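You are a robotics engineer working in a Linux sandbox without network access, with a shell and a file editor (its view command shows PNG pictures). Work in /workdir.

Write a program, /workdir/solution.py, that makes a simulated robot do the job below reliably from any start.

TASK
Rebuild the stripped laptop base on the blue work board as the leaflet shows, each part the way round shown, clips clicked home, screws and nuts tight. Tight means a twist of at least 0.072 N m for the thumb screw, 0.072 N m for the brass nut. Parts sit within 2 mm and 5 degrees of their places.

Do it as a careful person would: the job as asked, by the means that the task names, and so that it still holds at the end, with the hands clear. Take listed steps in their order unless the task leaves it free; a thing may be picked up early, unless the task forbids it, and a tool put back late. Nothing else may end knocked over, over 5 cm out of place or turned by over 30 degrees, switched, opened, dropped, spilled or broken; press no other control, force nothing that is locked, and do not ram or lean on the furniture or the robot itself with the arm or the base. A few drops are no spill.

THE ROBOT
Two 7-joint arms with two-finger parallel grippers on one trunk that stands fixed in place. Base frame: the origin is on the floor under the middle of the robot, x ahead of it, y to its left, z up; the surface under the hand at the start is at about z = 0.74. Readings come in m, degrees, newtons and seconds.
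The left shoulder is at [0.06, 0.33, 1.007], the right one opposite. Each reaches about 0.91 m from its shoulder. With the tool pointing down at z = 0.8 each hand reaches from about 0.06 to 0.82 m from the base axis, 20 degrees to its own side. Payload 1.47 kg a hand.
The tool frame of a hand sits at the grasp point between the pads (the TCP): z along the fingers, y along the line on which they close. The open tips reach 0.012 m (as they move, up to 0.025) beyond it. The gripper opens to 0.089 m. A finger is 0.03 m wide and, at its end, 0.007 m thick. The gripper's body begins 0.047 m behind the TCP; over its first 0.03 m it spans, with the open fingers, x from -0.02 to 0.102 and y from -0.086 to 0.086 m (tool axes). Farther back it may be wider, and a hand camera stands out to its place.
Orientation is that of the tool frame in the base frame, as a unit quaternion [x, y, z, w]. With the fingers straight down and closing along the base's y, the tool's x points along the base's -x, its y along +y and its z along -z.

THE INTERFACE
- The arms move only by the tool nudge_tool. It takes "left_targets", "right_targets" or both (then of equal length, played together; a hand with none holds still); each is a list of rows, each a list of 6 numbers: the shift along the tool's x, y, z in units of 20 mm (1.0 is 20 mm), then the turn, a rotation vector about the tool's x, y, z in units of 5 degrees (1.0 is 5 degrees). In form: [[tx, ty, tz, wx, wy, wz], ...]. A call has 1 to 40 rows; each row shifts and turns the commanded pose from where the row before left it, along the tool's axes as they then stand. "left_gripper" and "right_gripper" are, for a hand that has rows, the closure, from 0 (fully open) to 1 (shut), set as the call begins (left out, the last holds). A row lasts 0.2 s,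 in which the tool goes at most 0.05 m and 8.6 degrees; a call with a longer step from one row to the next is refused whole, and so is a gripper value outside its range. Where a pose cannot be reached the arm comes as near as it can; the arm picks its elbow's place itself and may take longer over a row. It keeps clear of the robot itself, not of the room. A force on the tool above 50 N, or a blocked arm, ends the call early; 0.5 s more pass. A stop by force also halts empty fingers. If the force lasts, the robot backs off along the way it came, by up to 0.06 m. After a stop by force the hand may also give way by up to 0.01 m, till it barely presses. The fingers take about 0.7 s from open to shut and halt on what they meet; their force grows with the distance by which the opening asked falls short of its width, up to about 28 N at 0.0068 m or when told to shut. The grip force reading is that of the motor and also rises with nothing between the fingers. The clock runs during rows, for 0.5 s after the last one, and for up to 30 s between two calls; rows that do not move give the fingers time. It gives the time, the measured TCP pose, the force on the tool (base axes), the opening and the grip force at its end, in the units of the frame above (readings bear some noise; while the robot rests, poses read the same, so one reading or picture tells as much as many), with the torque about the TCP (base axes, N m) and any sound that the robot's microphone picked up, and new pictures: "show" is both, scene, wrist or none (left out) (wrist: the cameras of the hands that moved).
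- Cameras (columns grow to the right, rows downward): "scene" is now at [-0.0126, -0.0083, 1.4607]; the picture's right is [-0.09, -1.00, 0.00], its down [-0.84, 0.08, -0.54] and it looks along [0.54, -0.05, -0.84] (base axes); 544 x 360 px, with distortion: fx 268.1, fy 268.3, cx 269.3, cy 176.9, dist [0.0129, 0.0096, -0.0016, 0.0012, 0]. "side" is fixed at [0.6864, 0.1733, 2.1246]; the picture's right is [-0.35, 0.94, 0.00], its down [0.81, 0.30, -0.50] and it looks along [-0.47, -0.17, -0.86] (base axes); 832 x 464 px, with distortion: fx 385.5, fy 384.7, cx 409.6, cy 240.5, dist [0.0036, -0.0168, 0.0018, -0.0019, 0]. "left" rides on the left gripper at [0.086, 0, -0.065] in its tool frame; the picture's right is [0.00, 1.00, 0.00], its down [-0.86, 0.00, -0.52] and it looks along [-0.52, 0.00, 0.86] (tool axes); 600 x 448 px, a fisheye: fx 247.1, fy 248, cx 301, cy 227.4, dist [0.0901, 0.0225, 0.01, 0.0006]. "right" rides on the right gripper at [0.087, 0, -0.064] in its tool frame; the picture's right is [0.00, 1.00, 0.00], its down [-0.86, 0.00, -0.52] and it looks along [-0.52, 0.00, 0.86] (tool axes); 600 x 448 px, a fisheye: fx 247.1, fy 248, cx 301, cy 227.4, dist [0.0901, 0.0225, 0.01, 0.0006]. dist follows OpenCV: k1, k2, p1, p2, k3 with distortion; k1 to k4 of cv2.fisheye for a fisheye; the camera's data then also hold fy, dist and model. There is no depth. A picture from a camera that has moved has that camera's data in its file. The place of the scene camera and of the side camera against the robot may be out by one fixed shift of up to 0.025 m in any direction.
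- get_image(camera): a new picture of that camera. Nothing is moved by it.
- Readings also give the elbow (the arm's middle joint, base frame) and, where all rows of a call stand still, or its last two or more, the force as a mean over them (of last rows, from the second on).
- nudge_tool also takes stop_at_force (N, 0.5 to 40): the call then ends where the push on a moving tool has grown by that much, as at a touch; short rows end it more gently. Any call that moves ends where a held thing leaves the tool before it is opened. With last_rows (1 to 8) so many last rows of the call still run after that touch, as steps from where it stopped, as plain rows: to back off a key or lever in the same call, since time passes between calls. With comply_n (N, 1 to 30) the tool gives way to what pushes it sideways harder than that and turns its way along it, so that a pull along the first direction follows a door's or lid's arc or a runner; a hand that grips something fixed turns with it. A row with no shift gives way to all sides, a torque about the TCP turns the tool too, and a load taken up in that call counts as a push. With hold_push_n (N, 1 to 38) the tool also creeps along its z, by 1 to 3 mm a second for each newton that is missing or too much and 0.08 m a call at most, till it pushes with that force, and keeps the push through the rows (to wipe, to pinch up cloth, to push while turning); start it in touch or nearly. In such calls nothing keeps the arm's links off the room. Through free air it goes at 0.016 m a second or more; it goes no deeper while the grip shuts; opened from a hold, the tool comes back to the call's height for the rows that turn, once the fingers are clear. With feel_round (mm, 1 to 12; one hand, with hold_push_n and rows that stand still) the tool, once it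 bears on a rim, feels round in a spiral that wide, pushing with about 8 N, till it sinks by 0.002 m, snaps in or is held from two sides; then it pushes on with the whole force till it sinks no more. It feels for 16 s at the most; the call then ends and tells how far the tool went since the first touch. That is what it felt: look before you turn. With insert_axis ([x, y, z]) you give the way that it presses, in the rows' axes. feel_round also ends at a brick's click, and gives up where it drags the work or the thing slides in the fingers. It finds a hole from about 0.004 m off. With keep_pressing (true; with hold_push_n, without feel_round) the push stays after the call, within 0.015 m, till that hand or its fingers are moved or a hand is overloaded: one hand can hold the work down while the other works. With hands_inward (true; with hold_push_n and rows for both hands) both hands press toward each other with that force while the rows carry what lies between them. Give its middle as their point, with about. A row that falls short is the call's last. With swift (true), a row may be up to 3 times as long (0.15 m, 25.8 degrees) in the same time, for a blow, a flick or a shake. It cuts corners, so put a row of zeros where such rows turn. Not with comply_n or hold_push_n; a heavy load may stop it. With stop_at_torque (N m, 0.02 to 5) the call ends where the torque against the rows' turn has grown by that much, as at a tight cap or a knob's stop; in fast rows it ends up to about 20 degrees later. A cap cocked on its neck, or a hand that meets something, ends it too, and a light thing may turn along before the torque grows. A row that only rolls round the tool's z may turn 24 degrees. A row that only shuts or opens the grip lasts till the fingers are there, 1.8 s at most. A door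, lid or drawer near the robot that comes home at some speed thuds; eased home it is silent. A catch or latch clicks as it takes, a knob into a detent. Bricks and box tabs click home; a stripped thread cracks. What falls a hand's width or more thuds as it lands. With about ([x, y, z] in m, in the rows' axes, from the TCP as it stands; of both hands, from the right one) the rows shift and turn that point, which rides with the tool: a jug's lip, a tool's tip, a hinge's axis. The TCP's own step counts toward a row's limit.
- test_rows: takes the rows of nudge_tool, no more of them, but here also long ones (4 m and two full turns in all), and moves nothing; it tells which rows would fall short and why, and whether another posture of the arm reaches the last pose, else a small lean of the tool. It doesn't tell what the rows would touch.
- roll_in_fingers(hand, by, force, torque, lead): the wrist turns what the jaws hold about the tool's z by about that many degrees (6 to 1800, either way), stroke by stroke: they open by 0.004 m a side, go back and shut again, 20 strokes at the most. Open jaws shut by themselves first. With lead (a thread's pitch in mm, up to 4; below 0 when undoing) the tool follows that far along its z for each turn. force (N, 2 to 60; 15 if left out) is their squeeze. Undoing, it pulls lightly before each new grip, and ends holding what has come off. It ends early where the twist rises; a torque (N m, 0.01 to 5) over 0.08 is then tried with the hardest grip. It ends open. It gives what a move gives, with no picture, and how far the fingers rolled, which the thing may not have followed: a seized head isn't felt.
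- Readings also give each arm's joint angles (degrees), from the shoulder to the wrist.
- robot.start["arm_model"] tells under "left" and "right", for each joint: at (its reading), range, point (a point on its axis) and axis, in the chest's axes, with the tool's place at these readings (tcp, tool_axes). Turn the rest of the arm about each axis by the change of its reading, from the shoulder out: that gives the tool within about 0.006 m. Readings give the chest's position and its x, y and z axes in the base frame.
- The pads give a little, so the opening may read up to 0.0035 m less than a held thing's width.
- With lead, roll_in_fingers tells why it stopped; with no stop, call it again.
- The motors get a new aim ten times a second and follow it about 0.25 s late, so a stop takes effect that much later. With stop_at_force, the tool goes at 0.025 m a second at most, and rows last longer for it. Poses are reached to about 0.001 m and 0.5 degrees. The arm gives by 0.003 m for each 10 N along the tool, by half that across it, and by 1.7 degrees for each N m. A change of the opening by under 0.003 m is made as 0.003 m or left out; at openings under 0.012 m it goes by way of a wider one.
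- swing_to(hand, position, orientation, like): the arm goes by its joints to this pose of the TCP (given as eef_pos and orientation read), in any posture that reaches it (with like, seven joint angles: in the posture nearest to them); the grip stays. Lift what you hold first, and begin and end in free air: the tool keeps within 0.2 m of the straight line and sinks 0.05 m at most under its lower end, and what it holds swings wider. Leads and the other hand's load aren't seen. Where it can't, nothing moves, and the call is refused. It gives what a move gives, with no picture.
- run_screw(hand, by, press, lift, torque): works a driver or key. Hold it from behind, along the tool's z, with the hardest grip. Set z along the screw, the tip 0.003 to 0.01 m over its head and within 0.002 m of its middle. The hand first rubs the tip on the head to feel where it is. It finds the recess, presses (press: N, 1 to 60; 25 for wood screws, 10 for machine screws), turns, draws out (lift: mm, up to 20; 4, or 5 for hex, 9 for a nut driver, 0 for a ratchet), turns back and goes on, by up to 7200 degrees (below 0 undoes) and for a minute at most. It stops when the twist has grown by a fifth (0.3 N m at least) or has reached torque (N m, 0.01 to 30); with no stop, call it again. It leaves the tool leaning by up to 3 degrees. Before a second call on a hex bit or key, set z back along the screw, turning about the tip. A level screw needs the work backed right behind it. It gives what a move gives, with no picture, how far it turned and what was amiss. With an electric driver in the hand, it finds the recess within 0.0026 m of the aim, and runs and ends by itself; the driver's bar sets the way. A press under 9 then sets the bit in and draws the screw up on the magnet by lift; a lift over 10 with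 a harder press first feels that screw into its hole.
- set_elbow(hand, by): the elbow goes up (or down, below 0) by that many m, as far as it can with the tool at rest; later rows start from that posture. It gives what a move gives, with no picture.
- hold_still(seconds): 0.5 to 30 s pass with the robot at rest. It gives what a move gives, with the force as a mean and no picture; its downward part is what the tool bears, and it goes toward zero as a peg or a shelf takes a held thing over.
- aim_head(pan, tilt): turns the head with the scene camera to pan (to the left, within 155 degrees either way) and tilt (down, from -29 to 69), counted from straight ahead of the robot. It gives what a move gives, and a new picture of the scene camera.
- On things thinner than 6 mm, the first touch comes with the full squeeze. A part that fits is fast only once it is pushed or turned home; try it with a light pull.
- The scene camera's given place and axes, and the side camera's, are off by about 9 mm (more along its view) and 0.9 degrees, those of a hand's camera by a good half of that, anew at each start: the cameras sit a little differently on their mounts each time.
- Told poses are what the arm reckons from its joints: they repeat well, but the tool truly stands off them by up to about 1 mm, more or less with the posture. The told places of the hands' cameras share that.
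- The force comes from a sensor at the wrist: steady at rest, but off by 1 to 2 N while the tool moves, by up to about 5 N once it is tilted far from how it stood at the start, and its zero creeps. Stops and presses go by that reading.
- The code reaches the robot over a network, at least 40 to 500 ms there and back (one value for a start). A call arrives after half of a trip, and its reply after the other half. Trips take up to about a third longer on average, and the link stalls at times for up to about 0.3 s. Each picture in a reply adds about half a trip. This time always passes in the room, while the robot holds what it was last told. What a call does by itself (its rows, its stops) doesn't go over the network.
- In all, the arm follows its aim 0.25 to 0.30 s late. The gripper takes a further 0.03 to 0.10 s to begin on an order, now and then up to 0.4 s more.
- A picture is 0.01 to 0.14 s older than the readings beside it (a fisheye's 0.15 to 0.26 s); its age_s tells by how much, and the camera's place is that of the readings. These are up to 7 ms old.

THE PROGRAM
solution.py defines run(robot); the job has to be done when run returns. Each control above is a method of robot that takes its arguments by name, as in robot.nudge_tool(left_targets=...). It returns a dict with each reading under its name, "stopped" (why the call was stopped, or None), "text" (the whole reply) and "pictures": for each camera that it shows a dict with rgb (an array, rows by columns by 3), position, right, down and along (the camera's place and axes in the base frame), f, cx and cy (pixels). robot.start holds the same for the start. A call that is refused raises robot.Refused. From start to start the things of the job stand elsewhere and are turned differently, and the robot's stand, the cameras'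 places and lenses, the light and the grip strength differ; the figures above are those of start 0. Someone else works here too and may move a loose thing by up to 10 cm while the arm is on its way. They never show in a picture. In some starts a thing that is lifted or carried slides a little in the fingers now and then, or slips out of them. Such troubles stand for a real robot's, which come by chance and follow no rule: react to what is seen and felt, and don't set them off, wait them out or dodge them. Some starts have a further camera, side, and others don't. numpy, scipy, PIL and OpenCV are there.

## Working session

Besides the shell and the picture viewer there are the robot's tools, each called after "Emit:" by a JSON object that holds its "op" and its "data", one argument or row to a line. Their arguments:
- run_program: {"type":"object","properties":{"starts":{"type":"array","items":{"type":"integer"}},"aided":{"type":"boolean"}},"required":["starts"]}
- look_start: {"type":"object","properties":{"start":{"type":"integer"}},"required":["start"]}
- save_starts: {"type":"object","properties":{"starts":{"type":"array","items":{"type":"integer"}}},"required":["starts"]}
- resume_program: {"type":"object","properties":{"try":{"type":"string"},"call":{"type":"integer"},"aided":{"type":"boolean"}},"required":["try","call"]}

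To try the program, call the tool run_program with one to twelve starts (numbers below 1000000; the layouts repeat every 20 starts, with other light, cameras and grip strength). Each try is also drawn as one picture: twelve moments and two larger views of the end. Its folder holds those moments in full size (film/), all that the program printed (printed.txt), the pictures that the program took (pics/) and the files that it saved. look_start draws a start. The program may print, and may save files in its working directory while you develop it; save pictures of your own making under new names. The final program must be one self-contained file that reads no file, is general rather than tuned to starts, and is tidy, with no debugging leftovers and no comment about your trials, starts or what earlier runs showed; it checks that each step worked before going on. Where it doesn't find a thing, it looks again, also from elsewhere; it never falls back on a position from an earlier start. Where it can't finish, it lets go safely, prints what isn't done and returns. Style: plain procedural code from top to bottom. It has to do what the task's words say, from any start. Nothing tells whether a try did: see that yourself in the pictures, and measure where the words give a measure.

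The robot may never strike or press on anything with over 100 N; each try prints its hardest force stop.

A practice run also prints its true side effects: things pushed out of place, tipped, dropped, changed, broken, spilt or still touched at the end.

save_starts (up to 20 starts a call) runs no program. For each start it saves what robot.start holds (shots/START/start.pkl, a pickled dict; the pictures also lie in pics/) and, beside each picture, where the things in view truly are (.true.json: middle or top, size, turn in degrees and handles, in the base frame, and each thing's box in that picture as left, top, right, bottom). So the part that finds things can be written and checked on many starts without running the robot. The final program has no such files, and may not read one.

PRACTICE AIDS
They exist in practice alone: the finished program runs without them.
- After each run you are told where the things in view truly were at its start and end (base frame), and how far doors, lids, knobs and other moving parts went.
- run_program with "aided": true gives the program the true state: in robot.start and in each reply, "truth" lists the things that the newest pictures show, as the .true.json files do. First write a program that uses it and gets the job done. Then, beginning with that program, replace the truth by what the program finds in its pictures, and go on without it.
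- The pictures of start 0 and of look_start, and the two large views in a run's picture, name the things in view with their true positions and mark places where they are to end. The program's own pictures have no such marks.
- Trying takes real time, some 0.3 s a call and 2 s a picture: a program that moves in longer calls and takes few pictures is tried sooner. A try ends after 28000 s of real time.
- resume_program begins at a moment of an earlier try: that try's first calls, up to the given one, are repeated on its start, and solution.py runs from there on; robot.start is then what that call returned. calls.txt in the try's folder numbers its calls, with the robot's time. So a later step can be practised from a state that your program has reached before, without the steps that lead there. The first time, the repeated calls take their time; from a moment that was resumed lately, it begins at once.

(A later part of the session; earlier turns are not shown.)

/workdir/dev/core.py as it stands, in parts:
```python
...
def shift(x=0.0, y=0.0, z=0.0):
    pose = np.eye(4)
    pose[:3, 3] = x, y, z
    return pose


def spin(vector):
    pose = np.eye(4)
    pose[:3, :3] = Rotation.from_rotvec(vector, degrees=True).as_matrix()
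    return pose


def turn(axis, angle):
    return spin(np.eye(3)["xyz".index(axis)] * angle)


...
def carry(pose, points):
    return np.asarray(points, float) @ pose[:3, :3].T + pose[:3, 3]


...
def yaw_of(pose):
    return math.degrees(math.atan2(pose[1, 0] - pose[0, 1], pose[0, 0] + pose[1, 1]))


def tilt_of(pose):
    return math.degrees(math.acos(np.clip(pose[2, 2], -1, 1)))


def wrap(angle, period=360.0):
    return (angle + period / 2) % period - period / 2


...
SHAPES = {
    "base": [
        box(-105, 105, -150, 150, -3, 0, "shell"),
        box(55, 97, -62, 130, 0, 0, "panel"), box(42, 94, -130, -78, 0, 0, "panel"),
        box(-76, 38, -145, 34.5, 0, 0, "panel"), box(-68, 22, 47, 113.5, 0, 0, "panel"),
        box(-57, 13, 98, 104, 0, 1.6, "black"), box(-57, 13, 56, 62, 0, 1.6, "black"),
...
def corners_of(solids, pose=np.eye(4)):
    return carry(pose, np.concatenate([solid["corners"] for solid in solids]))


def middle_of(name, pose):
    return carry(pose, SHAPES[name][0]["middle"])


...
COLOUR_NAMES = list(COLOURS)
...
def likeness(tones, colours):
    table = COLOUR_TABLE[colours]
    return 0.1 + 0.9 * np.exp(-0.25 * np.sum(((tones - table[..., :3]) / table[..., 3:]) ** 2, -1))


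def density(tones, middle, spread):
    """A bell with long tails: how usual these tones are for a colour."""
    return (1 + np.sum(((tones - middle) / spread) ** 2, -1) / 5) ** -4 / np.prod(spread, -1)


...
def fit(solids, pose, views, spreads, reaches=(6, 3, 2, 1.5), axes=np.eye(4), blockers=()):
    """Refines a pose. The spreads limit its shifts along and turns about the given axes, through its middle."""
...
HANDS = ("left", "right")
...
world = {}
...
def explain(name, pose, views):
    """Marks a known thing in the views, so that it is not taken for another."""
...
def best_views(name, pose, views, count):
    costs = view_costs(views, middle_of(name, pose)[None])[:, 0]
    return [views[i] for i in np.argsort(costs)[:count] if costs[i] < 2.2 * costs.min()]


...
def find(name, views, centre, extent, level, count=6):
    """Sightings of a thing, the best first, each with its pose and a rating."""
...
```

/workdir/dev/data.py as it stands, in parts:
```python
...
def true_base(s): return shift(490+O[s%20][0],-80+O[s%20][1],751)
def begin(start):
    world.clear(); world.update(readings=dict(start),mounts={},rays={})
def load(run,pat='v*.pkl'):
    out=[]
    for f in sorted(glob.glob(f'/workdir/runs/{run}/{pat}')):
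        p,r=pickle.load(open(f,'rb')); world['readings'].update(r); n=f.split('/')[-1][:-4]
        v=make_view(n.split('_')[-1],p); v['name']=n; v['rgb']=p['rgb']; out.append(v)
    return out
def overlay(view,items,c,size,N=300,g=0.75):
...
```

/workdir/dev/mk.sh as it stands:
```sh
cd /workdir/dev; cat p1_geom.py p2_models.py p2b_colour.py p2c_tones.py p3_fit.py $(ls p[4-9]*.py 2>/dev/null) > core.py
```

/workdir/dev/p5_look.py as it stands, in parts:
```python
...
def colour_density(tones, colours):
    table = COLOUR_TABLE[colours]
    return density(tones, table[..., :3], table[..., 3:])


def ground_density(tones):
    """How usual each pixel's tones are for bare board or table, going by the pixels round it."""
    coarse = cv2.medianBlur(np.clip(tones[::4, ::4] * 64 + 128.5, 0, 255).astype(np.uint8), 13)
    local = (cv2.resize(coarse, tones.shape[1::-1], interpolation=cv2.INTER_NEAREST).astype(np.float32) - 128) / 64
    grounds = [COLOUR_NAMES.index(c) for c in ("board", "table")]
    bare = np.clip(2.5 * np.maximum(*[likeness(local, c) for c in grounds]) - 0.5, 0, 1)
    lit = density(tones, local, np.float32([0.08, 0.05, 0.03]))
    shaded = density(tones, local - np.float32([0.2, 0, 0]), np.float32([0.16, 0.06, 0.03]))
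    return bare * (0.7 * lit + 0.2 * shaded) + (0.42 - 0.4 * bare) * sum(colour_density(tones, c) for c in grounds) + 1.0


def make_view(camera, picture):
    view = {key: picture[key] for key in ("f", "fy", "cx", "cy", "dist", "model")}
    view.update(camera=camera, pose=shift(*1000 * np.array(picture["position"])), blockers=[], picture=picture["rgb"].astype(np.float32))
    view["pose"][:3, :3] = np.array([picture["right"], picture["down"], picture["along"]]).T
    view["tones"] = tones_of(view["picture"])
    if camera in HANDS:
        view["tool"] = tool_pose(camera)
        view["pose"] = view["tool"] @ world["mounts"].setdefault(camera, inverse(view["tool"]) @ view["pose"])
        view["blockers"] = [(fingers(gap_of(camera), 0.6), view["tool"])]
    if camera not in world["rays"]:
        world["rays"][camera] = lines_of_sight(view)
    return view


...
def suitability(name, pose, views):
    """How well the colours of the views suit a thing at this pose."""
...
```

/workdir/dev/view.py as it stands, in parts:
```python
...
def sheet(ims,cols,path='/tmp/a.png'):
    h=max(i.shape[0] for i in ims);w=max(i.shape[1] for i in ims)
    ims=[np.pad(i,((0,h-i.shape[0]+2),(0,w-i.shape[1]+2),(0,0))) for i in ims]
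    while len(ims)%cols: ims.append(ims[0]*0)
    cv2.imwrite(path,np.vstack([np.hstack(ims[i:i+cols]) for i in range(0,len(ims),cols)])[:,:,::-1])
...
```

```bash
cd /workdir/dev; cat >> data.py <<'EOF'
NAMES={'laptop speaker':'speaker','red port card':'port card','orange switch card':'switch card','laptop mainboard':'mainboard','socket processor':'processor','laptop heat sink':'heat sink','laptop fan':'fan','power jack':'jack','small drive':'drive','thumb screw':'screw','brass nut':'nut','laptop memory':'memory','radio card':'radio card','clock cell':'cell','long battery':'battery'}
def truth(s):
    out=[]
    for f in glob.glob(f'/workdir/shots/{s%20}/pics/*.true.json'):
        for t in json.load(open(f))['things']:
            n=[v for k,v in NAMES.items() if k in t['name'] or t['name'].endswith(v)]
            if n and not any(o[0]==n[0] and math.dist(o[1],np.array(t['centre'])*1000)<3 for o in out): out.append((n[0],np.array(t['centre'])*1000,t.get('yaw'),t.get('tilt')))
    return out
def box_middle(name,pose):
    c=corners_of(SHAPES[name]); return carry(pose,(c.min(0)+c.max(0))/2)
def survey008(s):
    M=pickle.load(open('/workdir/dev/mounts008.pkl','rb')); run=f'008_start{s}'; begin(pickle.load(open(f'/workdir/runs/{run}/start.pkl','rb')))
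    for h in HANDS: world['mounts'][h]=M[s,h][0]
    return load(run),M[s,'left'][1]
EOF
cat > tf.py <<'EOF'
from data import *
COUNT={'mainboard':1,'battery':1,'drive':1,'fan':1,'heat sink':1,'foam':1,'sticker':1,'memory':2,'port card':1,'switch card':1,'speaker':2,'processor':1,'radio card':1,'cell':1,'jack':1,'nut':2,'screw':2}
LEV={'mainboard':762,'heat sink':748,'memory':756,'port card':756,'switch card':756,'processor':756,'radio card':756,'cell':756}
for s in map(int,sys.argv[1:]):
    Vs,B=survey008(s); T=truth(s); t=time.time(); explain('base',B,Vs); ims=[]; found=[]
    print('start',s,'%.1f'%(time.time()-t))
    for name,n in COUNT.items():
        t=time.time(); S=find(name,Vs,carry(B,[-50,0,0])[:2],(210,500),LEV.get(name,748),6+4*n); got=[]
        for x in S:
            if len(got)<n+1 and all(math.dist(middle_of(name,x['pose']),middle_of(name,g['pose']))>14 for g in got): got.append(x)
        line=''
        for i,g in enumerate(got):
            c=box_middle(name,g['pose']); tt=[u for u in T if u[0]==name]
            if i>=n: line+=' | next %.1f'%g['rating']; continue
            explain(name,g['pose'],Vs); found.append(g)
            if tt:
                u=min(tt,key=lambda u:math.dist(u[1],c)); line+=' | %.1f d=%s yaw %.0f/%s tilt %.0f/%s'%(g['rating'],(c-u[1]).round(1),yaw_of(g['pose']),wrap(u[2]+90) if u[2] is not None else None,tilt_of(g['pose']),u[3])
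            else: line+=' | %.1f at %s'%(g['rating'],c.round())
            v=best_views(name,g['pose'],Vs,1)[0]; ims.append(overlay(v,[(SHAPES[name],g['pose'])],c,np.ptp(corners_of(SHAPES[name]),axis=0).max()*1.3+10,190))
        print('  %-11s %.1fs'%(name,time.time()-t),line)
    V.sheet(ims,7,f'/tmp/f{s}.png'); pickle.dump(found,open(f'found008_{s}.pkl','wb'))
EOF
(python tf.py 0 2 3 > /tmp/o1 2>&1 &  python tf.py 4 5 9 > /tmp/o2 2>&1; wait); cat /tmp/o1 /tmp/o2
```

```text
start 0 1.9
  mainboard   0.6s  | 4.6 d=[ 0.1  0.1 -1.2] yaw 0/0.0 tilt 0/0 | next 0.8
  battery     5.8s  | 3.7 at [592. 210. 756.] | next 2.8
  drive       1.1s  | 5.0 d=[-0.7 -0.3 -0.3] yaw 0/0.0 tilt 1/0 | next 4.3
  fan         0.6s  | 4.3 d=[-5.  -5.7 -0.5] yaw 88/178.0 tilt 1/0 | next 0.3
  heat sink   3.2s  | 5.5 d=[ 0.1  0.1 -1.7] yaw -1/0.0 tilt 1/0
  foam        1.1s  | 4.9 at [356. 209. 740.] | next 4.3
  sticker     3.2s  | 4.1 at [303. 300. 749.] | next 2.9
  memory      1.2s  | 4.1 d=[-0.2 -0.3 -0.5] yaw 0/0.0 tilt 0/0 | 2.0 d=[-5.2 -0.9 -0. ] yaw 180/0.0 tilt 7/0 | next 1.7
  port card   1.3s  | 3.9 d=[-0.5 -0.4  0.2] yaw 0/0.0 tilt 0/0
  switch card 1.8s  | 4.4 d=[-0.4 -0.5  1. ] yaw -2/0.0 tilt 1/0 | next 1.1
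  speaker     7.4s  | 3.2 d=[-135.8 -662.7    1.9] yaw 177/-5.0 tilt 90/0 | 2.9 d=[-137.5 -259.9    2.1] yaw 17/-5.0 tilt 91/0 | next 2.8
  processor   0.5s  | 6.0 d=[-0.  -0.6  0.9] yaw -0/0.0 tilt 2/0 | next 0.9
  radio card  0.4s  | 4.4 at [ 335. -218.  758.]
  cell        0.4s  | 6.1 at [341. 120. 758.] | next 4.5
  jack        3.2s  | 4.4 d=[ 0.1 -0.5  0.6] yaw -72/-73.0 tilt 3/0 | next 4.3
  nut         1.1s  | 5.2 d=[ 0.1 -0.1  0.4] yaw -31/43.0 tilt 2/0 | 4.3 d=[ 0.3 -0.1 -0.1] yaw 126/60.0 tilt 2/0 | next 1.8
  screw       1.5s  | 4.6 d=[-37.9 -20.2   3. ] yaw 11/177.0 tilt 89/90 | 4.5 d=[101.6  -6.1  11.3] yaw 88/56.0 tilt 90/90 | next 4.3
start 2 1.3
  mainboard   0.6s  | 4.5 d=[ 0.2 -0.3 -1.4] yaw -0/0.0 tilt 0/0 | next 0.0
  battery     4.6s  | 4.4 at [692. 260. 757.] | next 1.6
  drive       0.6s  | 5.3 d=[ 0.9  0.4 -1.3] yaw 0/0.0 tilt 1/0 | next 4.4
  fan         0.4s  | 5.6 d=[-0.3 -0.4  0. ] yaw 38/38.0 tilt 1/0 | next 2.8
  heat sink   3.3s  | 5.3 d=[-0.1  0.2 -1.7] yaw -1/0.0 tilt 1/0 | next -1.6
  foam        1.7s  | 5.5 at [452. 265. 752.] | next 4.8
  sticker     5.0s  | 4.1 at [334.  37. 748.] | next 3.7
  memory      1.5s  | 4.5 d=[ 0.2  0.4 -0.5] yaw 0/0.0 tilt 1/0 | 4.2 d=[ 0.4  0.2 -1. ] yaw 0/0.0 tilt 1/0 | next 1.3
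  port card   1.1s  | 4.4 d=[0.4 0.4 0.4] yaw 0/0.0 tilt 1/0
  switch card 1.3s  | 5.4 d=[0.2 0.4 0.5] yaw -180/0.0 tilt 1/0 | next 1.9
  speaker     7.7s  | 2.6 d=[ -3.4 -12.5   8.4] yaw -90/89.0 tilt 89/90 | 2.0 d=[ -76.6 -470.6   10.2] yaw -62/-112.0 tilt 179/0 | next 1.8
  processor   0.5s  | 6.1 d=[0.5 0.  0.5] yaw -0/0.0 tilt 1/0 | next 1.3
  radio card  0.4s  | 4.5 at [ 435. -168.  757.]
  cell        0.4s  | 6.1 at [442. 170. 758.] | next 5.5
  jack        2.8s  | 5.5 d=[  4.7 149.4  -0.5] yaw -95/29.0 tilt 178/0 | next 5.4
  nut         1.1s  | 5.7 d=[ 0.  -0.5 -0.5] yaw 139/90.0 tilt 2/0 | 5.2 d=[ 0.2 -0.  -0.3] yaw -121/3.0 tilt 2/0 | next 2.6
  screw       1.5s  | 5.6 d=[ 0.7 -0.2 -0.1] yaw 169/77.0 tilt 89/90 | 5.1 d=[ 2.7 -1.9  2.2] yaw 54/-117.0 tilt 180/90 | next 5.0
start 3 1.3
  mainboard   0.4s  | 4.4 d=[ 0.6 -0.9 -2. ] yaw -0/0.0 tilt 0/0
  battery     4.7s  | 4.1 at [692. 409. 756.] | next 1.7
  drive       1.2s  | 5.6 d=[ 0.1 -0.3 -1.4] yaw -0/0.0 tilt 1/0 | next 5.6
  fan         0.6s  | 5.6 d=[ 0.9 -1.3 -1.6] yaw -83/-83.0 tilt 10/10 | next 2.7
  heat sink   3.6s  | 4.4 d=[ 0.2  0.  -0.9] yaw 6/7.0 tilt 11/12 | next -1.2
  foam        1.0s  | 6.1 at [452. 416. 752.] | next 4.8
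  sticker     8.4s  | 4.5 at [403. 501. 747.] | next 3.8
  memory      0.9s  | 4.0 d=[-0.8  0.  -0. ] yaw -0/0.0 tilt 2/0 | 3.9 d=[-0.   0.3 -2. ] yaw 0/0.0 tilt 4/0 | next 0.8
  port card   1.2s  | 4.6 d=[-0.5 -0.4  0.4] yaw 0/0.0 tilt 0/0
  switch card 1.9s  | 5.2 d=[-0.1  0.1 -0. ] yaw -0/0.0 tilt 1/0 | next 1.1
  speaker     7.4s  | 5.2 d=[-0.4 -0.4  0.2] yaw -8/172.0 tilt 1/0 | 4.2 d=[ 0.9 -0.6 -2. ] yaw -31/-32.0 tilt 100/0 | next 3.2
  processor   0.5s  | 5.5 d=[ 0.7 -0.6 -1. ] yaw 0/0.0 tilt 2/0 | next 1.2
  radio card  0.6s  | 4.1 at [436. -18. 758.] | next 0.8
  cell        0.5s  | 6.3 at [441. 320. 757.] | next 4.8
  jack        2.7s  | 4.7 d=[-0.8 -0.4  0.3] yaw 63/64.0 tilt 1/0 | next 3.7
  nut         0.9s  | 4.7 d=[ 0.5 -1.2 -0.7] yaw 50/-120.0 tilt 3/0 | 1.0 d=[ 0.2 -1.1  6.1] yaw 83/45.0 tilt 89/0
  screw       1.9s  | 5.2 d=[ 0.5 -0.3 -1.3] yaw -133/60.0 tilt 89/90 | 5.1 d=[2.8 0.5 1.8] yaw 143/-5.0 tilt 179/90 | next 4.7
start 4 1.8
  mainboard   0.4s  | 4.7 d=[ 0.2  0.2 -1.5] yaw 0/0.0 tilt 0/0
  battery     7.0s  | 4.6 at [542. 359. 756.] | next 1.9
  drive       0.5s  | 4.9 d=[-1.  -0.7 -0.1] yaw 1/0.0 tilt 1/0
  fan         0.7s  | 5.7 d=[-0.3  0.  -0.2] yaw 117/117.0 tilt 1/0 | next 2.1
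  heat sink   4.0s  | 5.2 d=[ 0.3  0.6 -1.7] yaw 8/8.0 tilt 1/0
  foam        1.3s  | 5.9 at [301. 365. 752.] | next 4.2
  sticker     5.6s  | 4.7 at [194. 398. 741.] | next 4.6
  memory      1.2s  | 4.2 d=[-0.8 -0.1 -0.2] yaw 0/0.0 tilt 0/0 | 3.6 d=[-0.7  0.1 -1.3] yaw -0/0.0 tilt 2/0 | next 1.8
  port card   1.1s  | 4.2 d=[-0.8 -0.7  0.9] yaw 0/0.0 tilt 1/0 | next 1.3
  switch card 1.5s  | 5.3 d=[-0.7 -0.7  0.2] yaw 180/0.0 tilt 1/0 | next 1.0
  speaker     8.7s  | 4.9 d=[ -77.8 -324.1    2.1] yaw 0/132.0 tilt 91/0 | 4.5 d=[-77.4 -58.3   2.3] yaw 0/132.0 tilt 92/0 | next 4.0
  processor   0.6s  | 5.3 d=[ 0.2 -0.2  1. ] yaw -0/0.0 tilt 2/0 | next 0.9
  radio card  0.4s  | 4.5 at [285. -68. 758.]
  cell        0.4s  | 6.0 at [291. 270. 759.] | next 4.7
  jack        4.2s  | 4.9 d=[ 42.  148.3   5.9] yaw -3/-80.0 tilt 177/90 | next 4.5
  nut         1.5s  | 4.9 d=[ 0.5  0.1 -0.3] yaw 177/-159.0 tilt 1/0 | 4.5 d=[ 0.2 -0.1 -0.2] yaw 50/170.0 tilt 2/0 | next 1.4
  screw       2.5s  | 5.5 d=[-0.6 -0.4 -0. ] yaw 69/33.0 tilt 90/90 | 5.2 d=[-0.3 -1.2  0.3] yaw 131/72.0 tilt 88/90 | next 4.6
start 5 2.0
  mainboard   0.5s  | 4.1 d=[ 0.2 -0.7 -0.9] yaw -0/0.0 tilt 0/0 | next 0.2
  battery     4.2s  | 4.2 at [642. 360. 756.] | next 2.1
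  drive       1.9s  | 5.1 d=[ 0.   0.3 -2.3] yaw 0/0.0 tilt 0/0 | next 2.7
  fan         0.8s  | 4.6 d=[-0.3  0.1  0.2] yaw -132/-132.0 tilt 1/0 | next 2.7
  heat sink   3.6s  | 3.9 d=[-0.1 -0.1 -0.7] yaw -87/-86.0 tilt 10/12 | next 0.3
  foam        1.1s  | 6.1 at [402. 365. 753.] | next 3.9
  sticker     6.4s  | 4.9 at [353. 451. 749.] | next 3.6
  memory      1.1s  | 4.1 d=[-0.1  0.4 -1.7] yaw 0/0.0 tilt 2/0 | 3.8 d=[ 0.1  0.4 -1.1] yaw 0/0.0 tilt 1/0 | next 1.6
  port card   1.0s  | 4.6 d=[-0.1  0.4  0.2] yaw 0/0.0 tilt 0/0
  switch card 1.6s  | 5.1 d=[-0.4  0.6  0.1] yaw -0/0.0 tilt 1/0 | next 1.1
  speaker     7.7s  | 5.5 d=[-0.2  0.3 -0.2] yaw 165/165.0 tilt 1/0 | 2.8 d=[ 0.2 -1.3 -6.8] yaw -33/-121.0 tilt 170/19 | next 2.7
  processor   0.8s  | 5.9 d=[ 0.  -0.1  0.3] yaw 0/0.0 tilt 1/0 | next 1.1
  radio card  0.9s  | 4.4 at [385. -68. 757.] | next 0.5
  cell        0.7s  | 6.3 at [392. 270. 757.] | next 2.6
  jack        3.3s  | 4.9 d=[ -28.3 -326.5    8.1] yaw 3/157.0 tilt 92/90 | next 3.0
  nut         1.1s  | 4.2 d=[-0.3 -0.1  0. ] yaw -20/-12.0 tilt 2/0 | 3.9 d=[0.4 0.3 0.3] yaw -159/98.0 tilt 1/0
  screw       1.9s  | 5.5 d=[-2.5  2.2  3.1] yaw -89/126.0 tilt 179/90 | 5.3 d=[1.6 2.3 1.9] yaw 120/50.0 tilt 180/90 | next 4.0
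start 9 2.2
  mainboard   0.5s  | 3.6 d=[ 0.2  0.1 -0.6] yaw 0/0.0 tilt 0/0 | next 0.3
  battery     6.0s  | 4.2 at [642. 260. 756.] | next 1.6
  drive       0.7s  | 4.8 d=[-0.4 -0.  -0.6] yaw -0/0.0 tilt 1/0 | next 4.1
  fan         0.6s  | 4.9 d=[-0.2  0.4  0.1] yaw -54/-54.0 tilt 2/0 | next 1.9
  heat sink   3.0s  | 4.9 d=[ 0.2  0.5 -0.5] yaw -1/0.0 tilt 1/0 | next 0.4
  foam        1.0s  | 5.8 at [402. 265. 751.] | next 3.4
  sticker     3.6s  | 4.3 at [353. 344. 759.] | next 3.2
  memory      1.0s  | 4.1 d=[ 0.   0.1 -1.3] yaw 0/0.0 tilt 2/0 | 1.5 d=[-105.9   -5.    -0.1] yaw -150/0.0 tilt 0/0 | next 0.9
  port card   1.0s  | 4.1 d=[ 0.  -0.1 -0.1] yaw -0/0.0 tilt 0/0
  switch card 1.6s  | 5.3 d=[-0.3  0.  -0.1] yaw -0/0.0 tilt 2/0 | next 0.9
  speaker     6.5s  | 2.8 d=[-0.3 -2.  -1.7] yaw 76/75.0 tilt 89/27 | 1.8 d=[-106.5 -307.3   19.1] yaw -145/-82.0 tilt 90/0 | next 1.2
  processor   0.5s  | 5.7 d=[-0.3 -0.2 -0. ] yaw -0/0.0 tilt 1/0 | next 1.6
  radio card  0.4s  | 3.4 at [ 385. -168.  757.]
  cell        0.4s  | 6.2 at [392. 170. 758.] | next 4.3
  jack        2.7s  | 3.8 d=[  59.  -133.     6.8] yaw -169/30.0 tilt 88/90 | next 3.6
  nut         1.2s  | 5.0 d=[ 0.2  0.5 -0.5] yaw 146/-88.0 tilt 2/0 | 4.6 d=[-1.1 -0.1 -3.3] yaw 5/24.0 tilt 1/90 | next 1.7
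  screw       1.5s  | 6.1 d=[-0.8 -0.1  0.2] yaw 32/6.0 tilt 90/90 | 4.8 d=[ 1.3 -2.6  0.8] yaw -44/-170.0 tilt 179/90 | next 4.2
```

```bash
cd /tmp; python -c "
import cv2,numpy as np
cv2.imwrite('/tmp/a.png',np.vstack([cv2.imread('/tmp/f%d.png'%s)[192:] for s in (0,2,9)]))"
```

```text
(no output)
```

View /tmp/a.png

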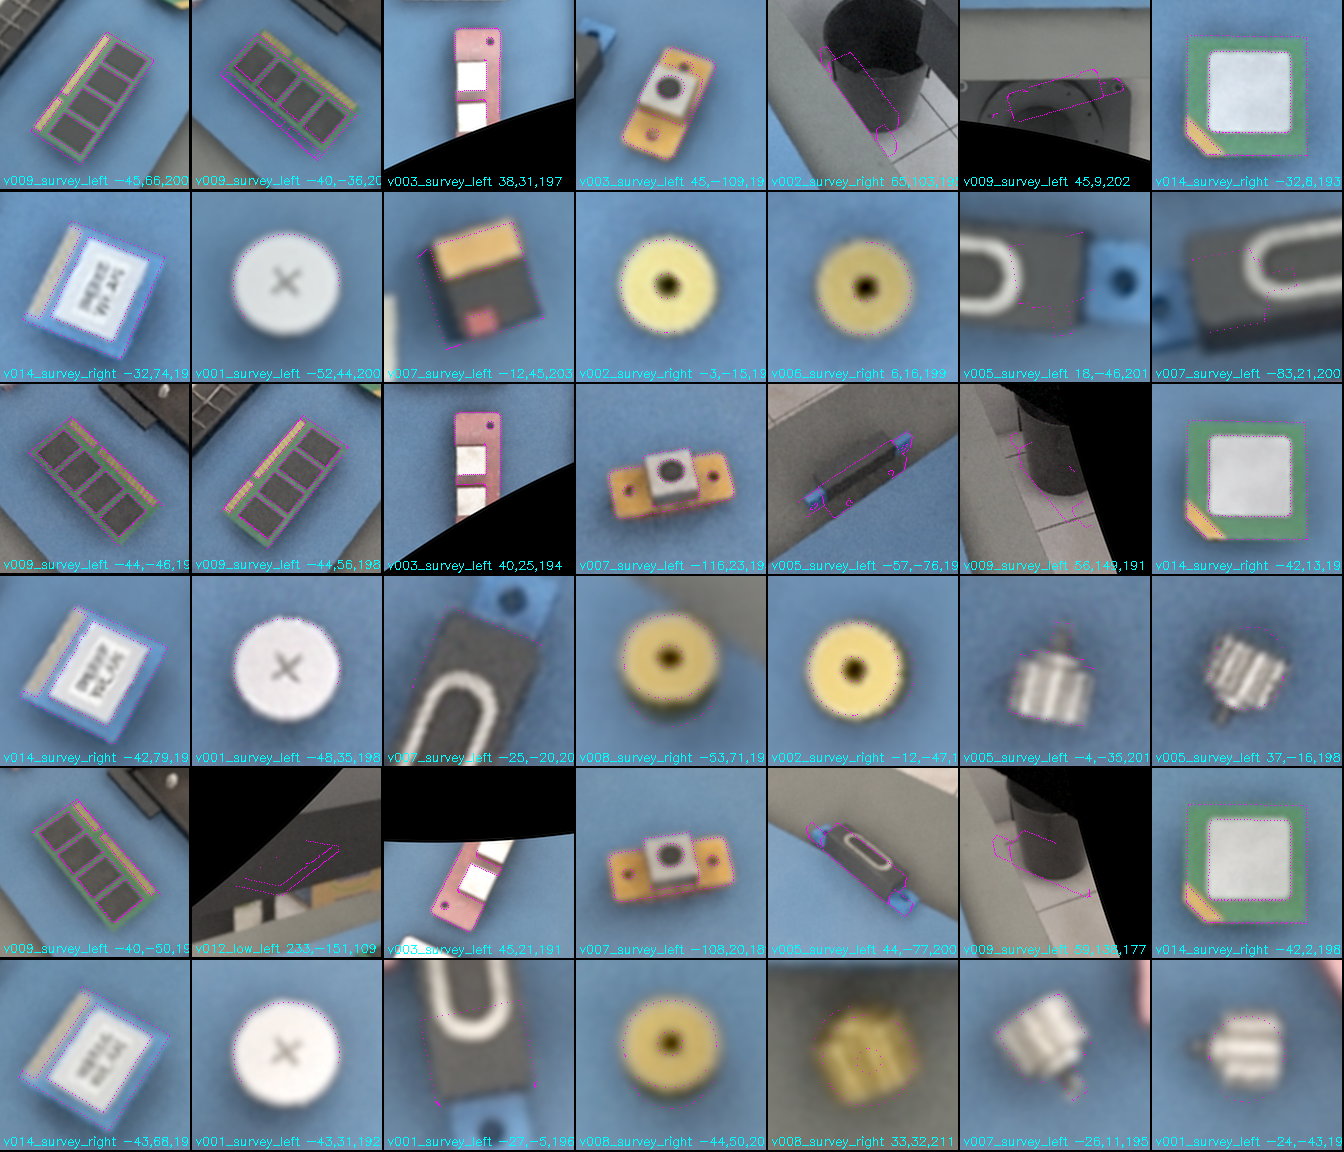

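```bash
cd /workdir/dev; python - <<'EOF'
import json,glob
seen={}
for f in glob.glob('/workdir/shots/*/pics/*.true.json'):
    for t in json.load(open(f))['things']:
        if t.get('tilt',0)==0 or 'screw' in t['name']: seen.setdefault(t['name'],t)
for n,t in seen.items(): print(n,t.get('size'),t.get('foot_top_z'),[k for k in t if k not in('name','centre','size','yaw','tilt','foot_top_z','box')])
EOF
grep -h -i -E "sound|click|heard|microphone" ../runs/*/printed.txt | head -5; cat > t.py <<'EOF'
from data import *
for s in range(20):
    B=true_base(s); print(s,' '.join('%s(%d,%d,%d y%s t%s)'%(n[:4],*(c-B[:3,3]),None if y is None else int(wrap(y+90)),t) for n,c,y,t in sorted(truth(s),key=lambda u:u[0]) if n in('speaker','jack','screw','nut','fan','heat sink')))
EOF
python t.py
```

```text
laptop speaker [0.07, 0.016, 0.013] [0.748, 0.761] []
red port card [0.022, 0.064, 0.009] [0.756, 0.765] []
orange switch card [0.036, 0.016, 0.009] [0.756, 0.765] []
laptop mainboard [0.176, 0.108, 0.017] [0.762, 0.779] []
socket processor [0.035, 0.035, 0.002] [0.756, 0.758] []
power jack [0.016, 0.014, 0.013] [0.748, 0.761] []
small drive [0.054, 0.078, 0.008] [0.748, 0.756] []
thumb screw [0.012, 0.012, 0.015] [0.748, 0.76] []
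brass nut [0.012, 0.012, 0.01] [0.748, 0.758] []
laptop memory [0.068, 0.03, 0.004] [0.756, 0.76] []
laptop fan [0.056, 0.067, 0.01] [0.748, 0.758] []
laptop heat sink [0.088, 0.118, 0.025] [0.748, 0.773] []
0 fan(-139,-428,2 y178 t0) heat(-80,-235,10 y0 t0) jack(-178,323,3 y-73 t0) nut(-5,-386,2 y60 t0) nut(-176,-212,2 y43 t0) scre(-3,437,3 y177 t90) scre(-209,353,-5 y56 t90) spea(-108,332,3 y-5 t0) spea(-38,437,3 y-4 t0)
1 fan(-55,-355,2 y0 t0) heat(-80,-235,10 y0 t0) jack(-192,161,3 y84 t0) nut(-119,-454,-6 y-118 t0) nut(-170,-195,2 y-170 t0) scre(-195,281,3 y-128 t90) scre(34,403,3 y-122 t90) spea(-171,410,3 y-82 t0) spea(-54,286,3 y-76 t0)
2 fan(-170,-367,2 y38 t0) heat(-80,-235,10 y0 t0) jack(-167,239,3 y29 t0) nut(-122,-429,2 y90 t0) nut(-177,-174,2 y3 t0) scre(-15,405,3 y77 t90) scre(-58,388,3 y-117 t90) spea(42,459,-3 y89 t90) spea(-178,394,3 y-112 t0)
3 fan(-138,-448,1 y-83 t10) heat(-150,-218,2 y7 t12) jack(-135,234,3 y64 t0) nut(-198,-322,2 y45 t0) nut(-50,-437,2 y-120 t0) scre(-130,422,3 y-5 t90) scre(-153,352,3 y60 t90) spea(39,376,3 y172 t0) spea(-26,391,3 y-32 t0)
4 fan(-134,-421,2 y117 t0) heat(-106,-246,10 y8 t0) jack(-217,119,-3 y-80 t90) nut(-6,-429,2 y170 t0) nut(-190,-140,2 y-159 t0) scre(-32,409,3 y72 t90) scre(-102,289,3 y33 t90) spea(-186,257,3 y132 t0) spea(-174,344,3 y-39 t0)
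5 fan(-54,-247,2 y-132 t0) heat(-159,-234,2 y-86 t12) jack(-216,257,-4 y157 t90) nut(-150,-391,2 y98 t0) nut(-39,-435,2 y-12 t0) scre(-145,364,3 y126 t90) scre(16,336,3 y50 t90) spea(-39,443,3 y-121 t19) spea(35,398,3 y165 t0)
6 fan(-177,-415,2 y-107 t0) heat(-80,-235,10 y0 t0) jack(-197,219,3 y102 t0) nut(-211,-164,-6 y5 t0) nut(-126,-326,2 y-135 t0) scre(-128,429,3 y36 t90) scre(-86,384,3 y71 t90) spea(21,376,3 y167 t0) spea(-35,322,3 y10 t0)
7 fan(-184,-400,2 y49 t0) heat(-80,-235,10 y0 t0) jack(-61,463,-3 y73 t90) nut(-66,-398,2 y-4 t0) nut(-189,-192,2 y-162 t0) scre(-14,420,3 y27 t90) scre(-150,425,3 y-118 t90) spea(14,370,3 y121 t0) spea(-189,256,3 y14 t0)
8 fan(-74,-328,2 y104 t0) heat(-196,-447,-1 y107 t18) jack(-210,380,-5 y-74 t0) nut(-213,-223,-6 y-24 t0) nut(-175,-191,2 y25 t0) scre(-115,370,3 y105 t90) scre(-114,172,3 y4 t90) spea(30,434,3 y178 t0) spea(-210,222,1 y145 t13)
9 fan(-69,-345,2 y-54 t0) heat(-80,-235,10 y0 t0) jack(-223,369,-4 y30 t90) nut(-136,-414,2 y-88 t0) nut(-212,-396,-5 y24 t90) scre(-154,354,3 y6 t90) scre(-169,277,3 y-170 t90) spea(-55,445,2 y75 t27) spea(-147,238,3 y-82 t0)
10 fan(-204,-258,1 y-41 t12) heat(-80,-235,10 y0 t0) jack(-198,173,3 y61 t0) nut(-121,-407,2 y129 t0) nut(-80,-315,2 y-99 t0) scre(70,420,3 y14 t90) scre(-141,407,3 y-7 t90) spea(-185,299,3 y-147 t0) spea(-52,274,3 y107 t0)
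11 fan(-51,-404,2 y165 t0) heat(-109,-266,2 y33 t12) jack(-178,382,3 y-120 t0) nut(-126,-436,2 y77 t0) nut(-213,-435,-6 y107 t0) scre(-183,265,3 y-65 t90) scre(9,434,3 y132 t90) spea(-76,275,3 y-6 t0) spea(-127,417,3 y162 t0)
12 fan(-205,-286,1 y-34 t12) heat(-80,-235,10 y0 t0) jack(42,364,3 y63 t0) nut(-219,-42,-6 y21 t180) nut(-80,-377,2 y-150 t0) scre(-186,365,3 y6 t90) scre(-182,213,3 y109 t90) spea(6,422,3 y109 t0) spea(-126,432,3 y83 t0)
13 fan(-98,-445,1 y-108 t12) heat(-80,-235,10 y0 t0) jack(40,329,3 y-60 t0) nut(-71,-319,2 y-93 t0) nut(-207,-337,-6 y-34 t0) scre(-193,36,3 y3 t90) scre(-42,276,3 y-18 t90) spea(-53,437,3 y90 t0) spea(-129,356,3 y37 t0)
14 fan(-82,-451,0 y-60 t9) heat(-122,-231,8 y152 t9) jack(-211,299,-5 y-171 t0) nut(-211,-387,-6 y49 t0) nut(-124,-315,2 y101 t0) scre(-198,63,3 y0 t90) scre(-8,437,3 y78 t90) spea(-149,390,3 y128 t0) spea(-14,293,3 y163 t0)
15 fan(-73,-369,2 y51 t0) heat(-105,-235,10 y23 t0) jack(51,401,3 y151 t0) nut(-177,-318,2 y-169 t0) nut(-108,-439,2 y165 t0) scre(23,434,3 y-38 t90) scre(-140,419,3 y-134 t90) spea(-150,367,3 y91 t0) spea(-217,269,-3 y177 t90)
16 fan(-205,-243,1 y36 t12) heat(-80,-235,10 y0 t0) jack(-164,263,3 y122 t0) nut(-165,-348,2 y22 t0) nut(-50,-323,2 y154 t0) scre(-109,435,3 y81 t90) scre(-118,177,3 y81 t90) spea(-29,431,3 y31 t0) spea(-198,116,3 y12 t0)
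17 fan(-120,-367,2 y85 t0) heat(-82,-232,2 y164 t12) jack(-121,234,3 y44 t0) nut(-215,-245,-6 y63 t0) nut(-91,-452,-6 y19 t0) scre(-146,399,3 y9 t90) scre(-3,385,3 y62 t90) spea(-33,447,2 y-161 t11) spea(-206,265,2 y-30 t17)
18 fan(-197,-450,0 y95 t11) heat(-136,-282,2 y169 t12) jack(-215,110,-4 y-10 t90) nut(-115,-366,2 y141 t0) nut(-195,-360,2 y-152 t0) scre(-114,405,3 y51 t90) scre(1,291,3 y98 t90) spea(-184,298,3 y18 t0) spea(-27,379,3 y-29 t0)
19 fan(-170,-434,2 y138 t0) heat(-80,-235,10 y0 t0) jack(-186,363,3 y-166 t0) nut(-214,-229,-6 y123 t0) nut(-167,-203,2 y15 t0) scre(-197,65,3 y143 t90) scre(-26,288,3 y3 t90) spea(-105,268,3 y-170 t0) spea(-151,398,3 y-7 t0)
```

```bash
cd /workdir/dev; python - <<'EOF'
s=open('p5_look.py').read()
old=s[s.index('def ground_density'):s.index('def make_view')]
new='''def ground_density(tones):
    """How usual each pixel's tones are for bare board or table, going by the pixels round it."""
    coarse = cv2.medianBlur(np.clip(tones[::4, ::4] * 64 + 128.5, 0, 255).astype(np.uint8), 13)
    coarse = (coarse.astype(np.float32) - 128) / 64
    grounds = [COLOUR_NAMES.index(c) for c in ("board", "table")]
    likes = [np.clip(2.5 * likeness(coarse, c) - 0.5, 0, 1).astype(np.float32) for c in grounds]
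    total = np.ones(tones.shape[:2], np.float32)
    for ground, like in zip(grounds, likes):
        weight = cv2.GaussianBlur(like, (0, 0), 1.5)
        local = cv2.GaussianBlur(coarse * like[..., None], (0, 0), 1.5) / (weight[..., None] + 1e-6)
        local, weight, other = (cv2.resize(image, tones.shape[1::-1]) for image in (local, weight, 1 - np.maximum(*likes)))
        lit = density(tones, local, np.float32([0.08, 0.05, 0.03]))
        shaded = density(tones, local - np.float32([0.2, 0, 0]), np.float32([0.16, 0.06, 0.03]))
        total += np.minimum(4 * weight, 1) * (0.7 * lit + 0.2 * shaded) + 0.4 * other * colour_density(tones, ground)
    return total


'''
open('p5_look.py','w').write(s.replace(old,new))
EOF
sh mk.sh; cat > gt.py <<'EOF'
# true poses of all things in run 008, refined by fitting
from data import *
def guesses(name,c,yaw,tilt):
    out=[]
    C=corners_of(SHAPES[name]); mid=(C.min(0)+C.max(0))/2
    if tilt==0: R=[turn('z',yaw+90)]
    elif tilt>60: R=[turn('z',a)@l for a in range(0,360,10) for l in ([turn('y',90)] if name in('screw','nut') else [turn('y',90),turn('y',-90),turn('x',90),turn('x',-90)][:2 if name=='speaker' else 4])] if tilt<120 else [turn('y',180)]
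    else: R=[spin([tilt*math.cos(a),tilt*math.sin(a),0])@turn('z',yaw+90) for a in np.radians(range(0,360,20))]
    return [shift(*c)@r@shift(*-mid) for r in R]
if __name__=='__main__':
  for s in map(int,sys.argv[1:]):
    Vs,B=survey008(s); found=pickle.load(open(f'found008_{s}.pkl','rb')); out=[('base',B)]; ims=[]
    for g in found:
        if g['name'] in('battery','cell','radio card','foam'): 
            p=g['pose']
            if g['name']=='foam': p=B@shift(-138,295,-3)
            out.append((g['name'],fit(SHAPES[g['name']],p,best_views(g['name'],p,Vs,3),[3,3,1,.1,.1,3])[0]))
    for name,c,yaw,tilt in truth(s):
        G=guesses(name,c,yaw,tilt); near=best_views(name,G[0],Vs,3)
        G=sorted(G,key=lambda p:-suitability(name,p,near))[:6]
        p,a=max((fit(SHAPES[name],p,near,[.7,.7,.7,1,1,2] if tilt<60 else [.7,.7,.5,.5,.5,6],(2.5,2,1.5)) for p in G),key=lambda f:suitability(name,f[0],near)+4*f[1]); out.append((name,p))
        if name in('speaker','jack','screw','nut'):
            print(s,name,tilt,'suit %.1f agree %.2f'%(suitability(name,p,near),a),len(near))
            ims.append(overlay(near[0],[(SHAPES[name],p)],c,np.ptp(corners_of(SHAPES[name]),axis=0).max()*1.3+10,190))
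    pickle.dump(out,open(f'gt008_{s}.pkl','wb')); V.sheet(sorted(ims,key=len),7,f'/tmp/f{s}.png')
EOF
(python gt.py 0 2 3 > /tmp/o1 2>&1 &  python gt.py 4 5 9 > /tmp/o2 2>&1; wait); cat /tmp/o1 /tmp/o2; python -c "
import cv2,numpy as np
cv2.imwrite('/tmp/a.png',np.vstack([cv2.imread('/tmp/f%d.png'%s) for s in (0,2,3,4,5,9)]))"
```

```text
0 speaker 0 suit 1.3 agree 0.65 3
0 speaker 0 suit 1.1 agree 0.73 3
0 jack 0 suit 2.1 agree 0.56 2
0 screw 90 suit 1.5 agree 0.63 3
0 screw 90 suit 1.6 agree 0.57 2
0 nut 0 suit 1.5 agree 0.72 3
0 nut 0 suit 2.0 agree 0.80 2
2 speaker 90 suit 0.6 agree 0.76 3
2 speaker 0 suit 1.3 agree 0.88 2
2 jack 0 suit 2.2 agree 0.82 2
2 screw 90 suit 2.7 agree 0.72 3
2 screw 90 suit 2.7 agree 0.64 3
2 nut 0 suit 2.1 agree 0.84 3
2 nut 0 suit 2.1 agree 0.78 2
3 speaker 0 suit 2.3 agree 0.79 3
3 speaker 0 suit 2.3 agree 0.85 3
3 jack 0 suit 1.9 agree 0.75 2
3 screw 90 suit 2.5 agree 0.65 3
3 screw 90 suit 2.7 agree 0.61 3
3 nut 0 suit 0.7 agree 0.58 2
3 nut 0 suit 1.5 agree 0.75 3
4 speaker 0 suit 1.4 agree 0.83 2
4 speaker 0 suit 0.7 agree 0.90 2
4 jack 90 suit 1.8 agree 0.72 2
4 screw 90 suit 2.6 agree 0.62 3
4 screw 90 suit 2.6 agree 0.70 3
4 nut 0 suit 1.5 agree 0.72 3
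4 nut 0 suit 1.8 agree 0.78 3
5 speaker 19 suit 1.3 agree 0.73 3
5 speaker 0 suit 2.5 agree 0.80 3
5 jack 90 suit 1.7 agree 0.75 2
5 screw 90 suit 2.9 agree 0.74 3
5 screw 90 suit 2.9 agree 0.75 3
5 nut 0 suit 1.8 agree 0.58 2
5 nut 0 suit 1.5 agree 0.64 3
9 speaker 27 suit 0.7 agree 0.79 3
9 speaker 0 suit 1.2 agree 0.79 2
9 jack 90 suit 1.2 agree 0.87 2
9 screw 90 suit 2.9 agree 0.79 2
9 screw 90 suit 2.8 agree 0.51 3
9 nut 0 suit 1.9 agree 0.76 3
9 nut 90 suit 1.0 agree 0.35 2
```

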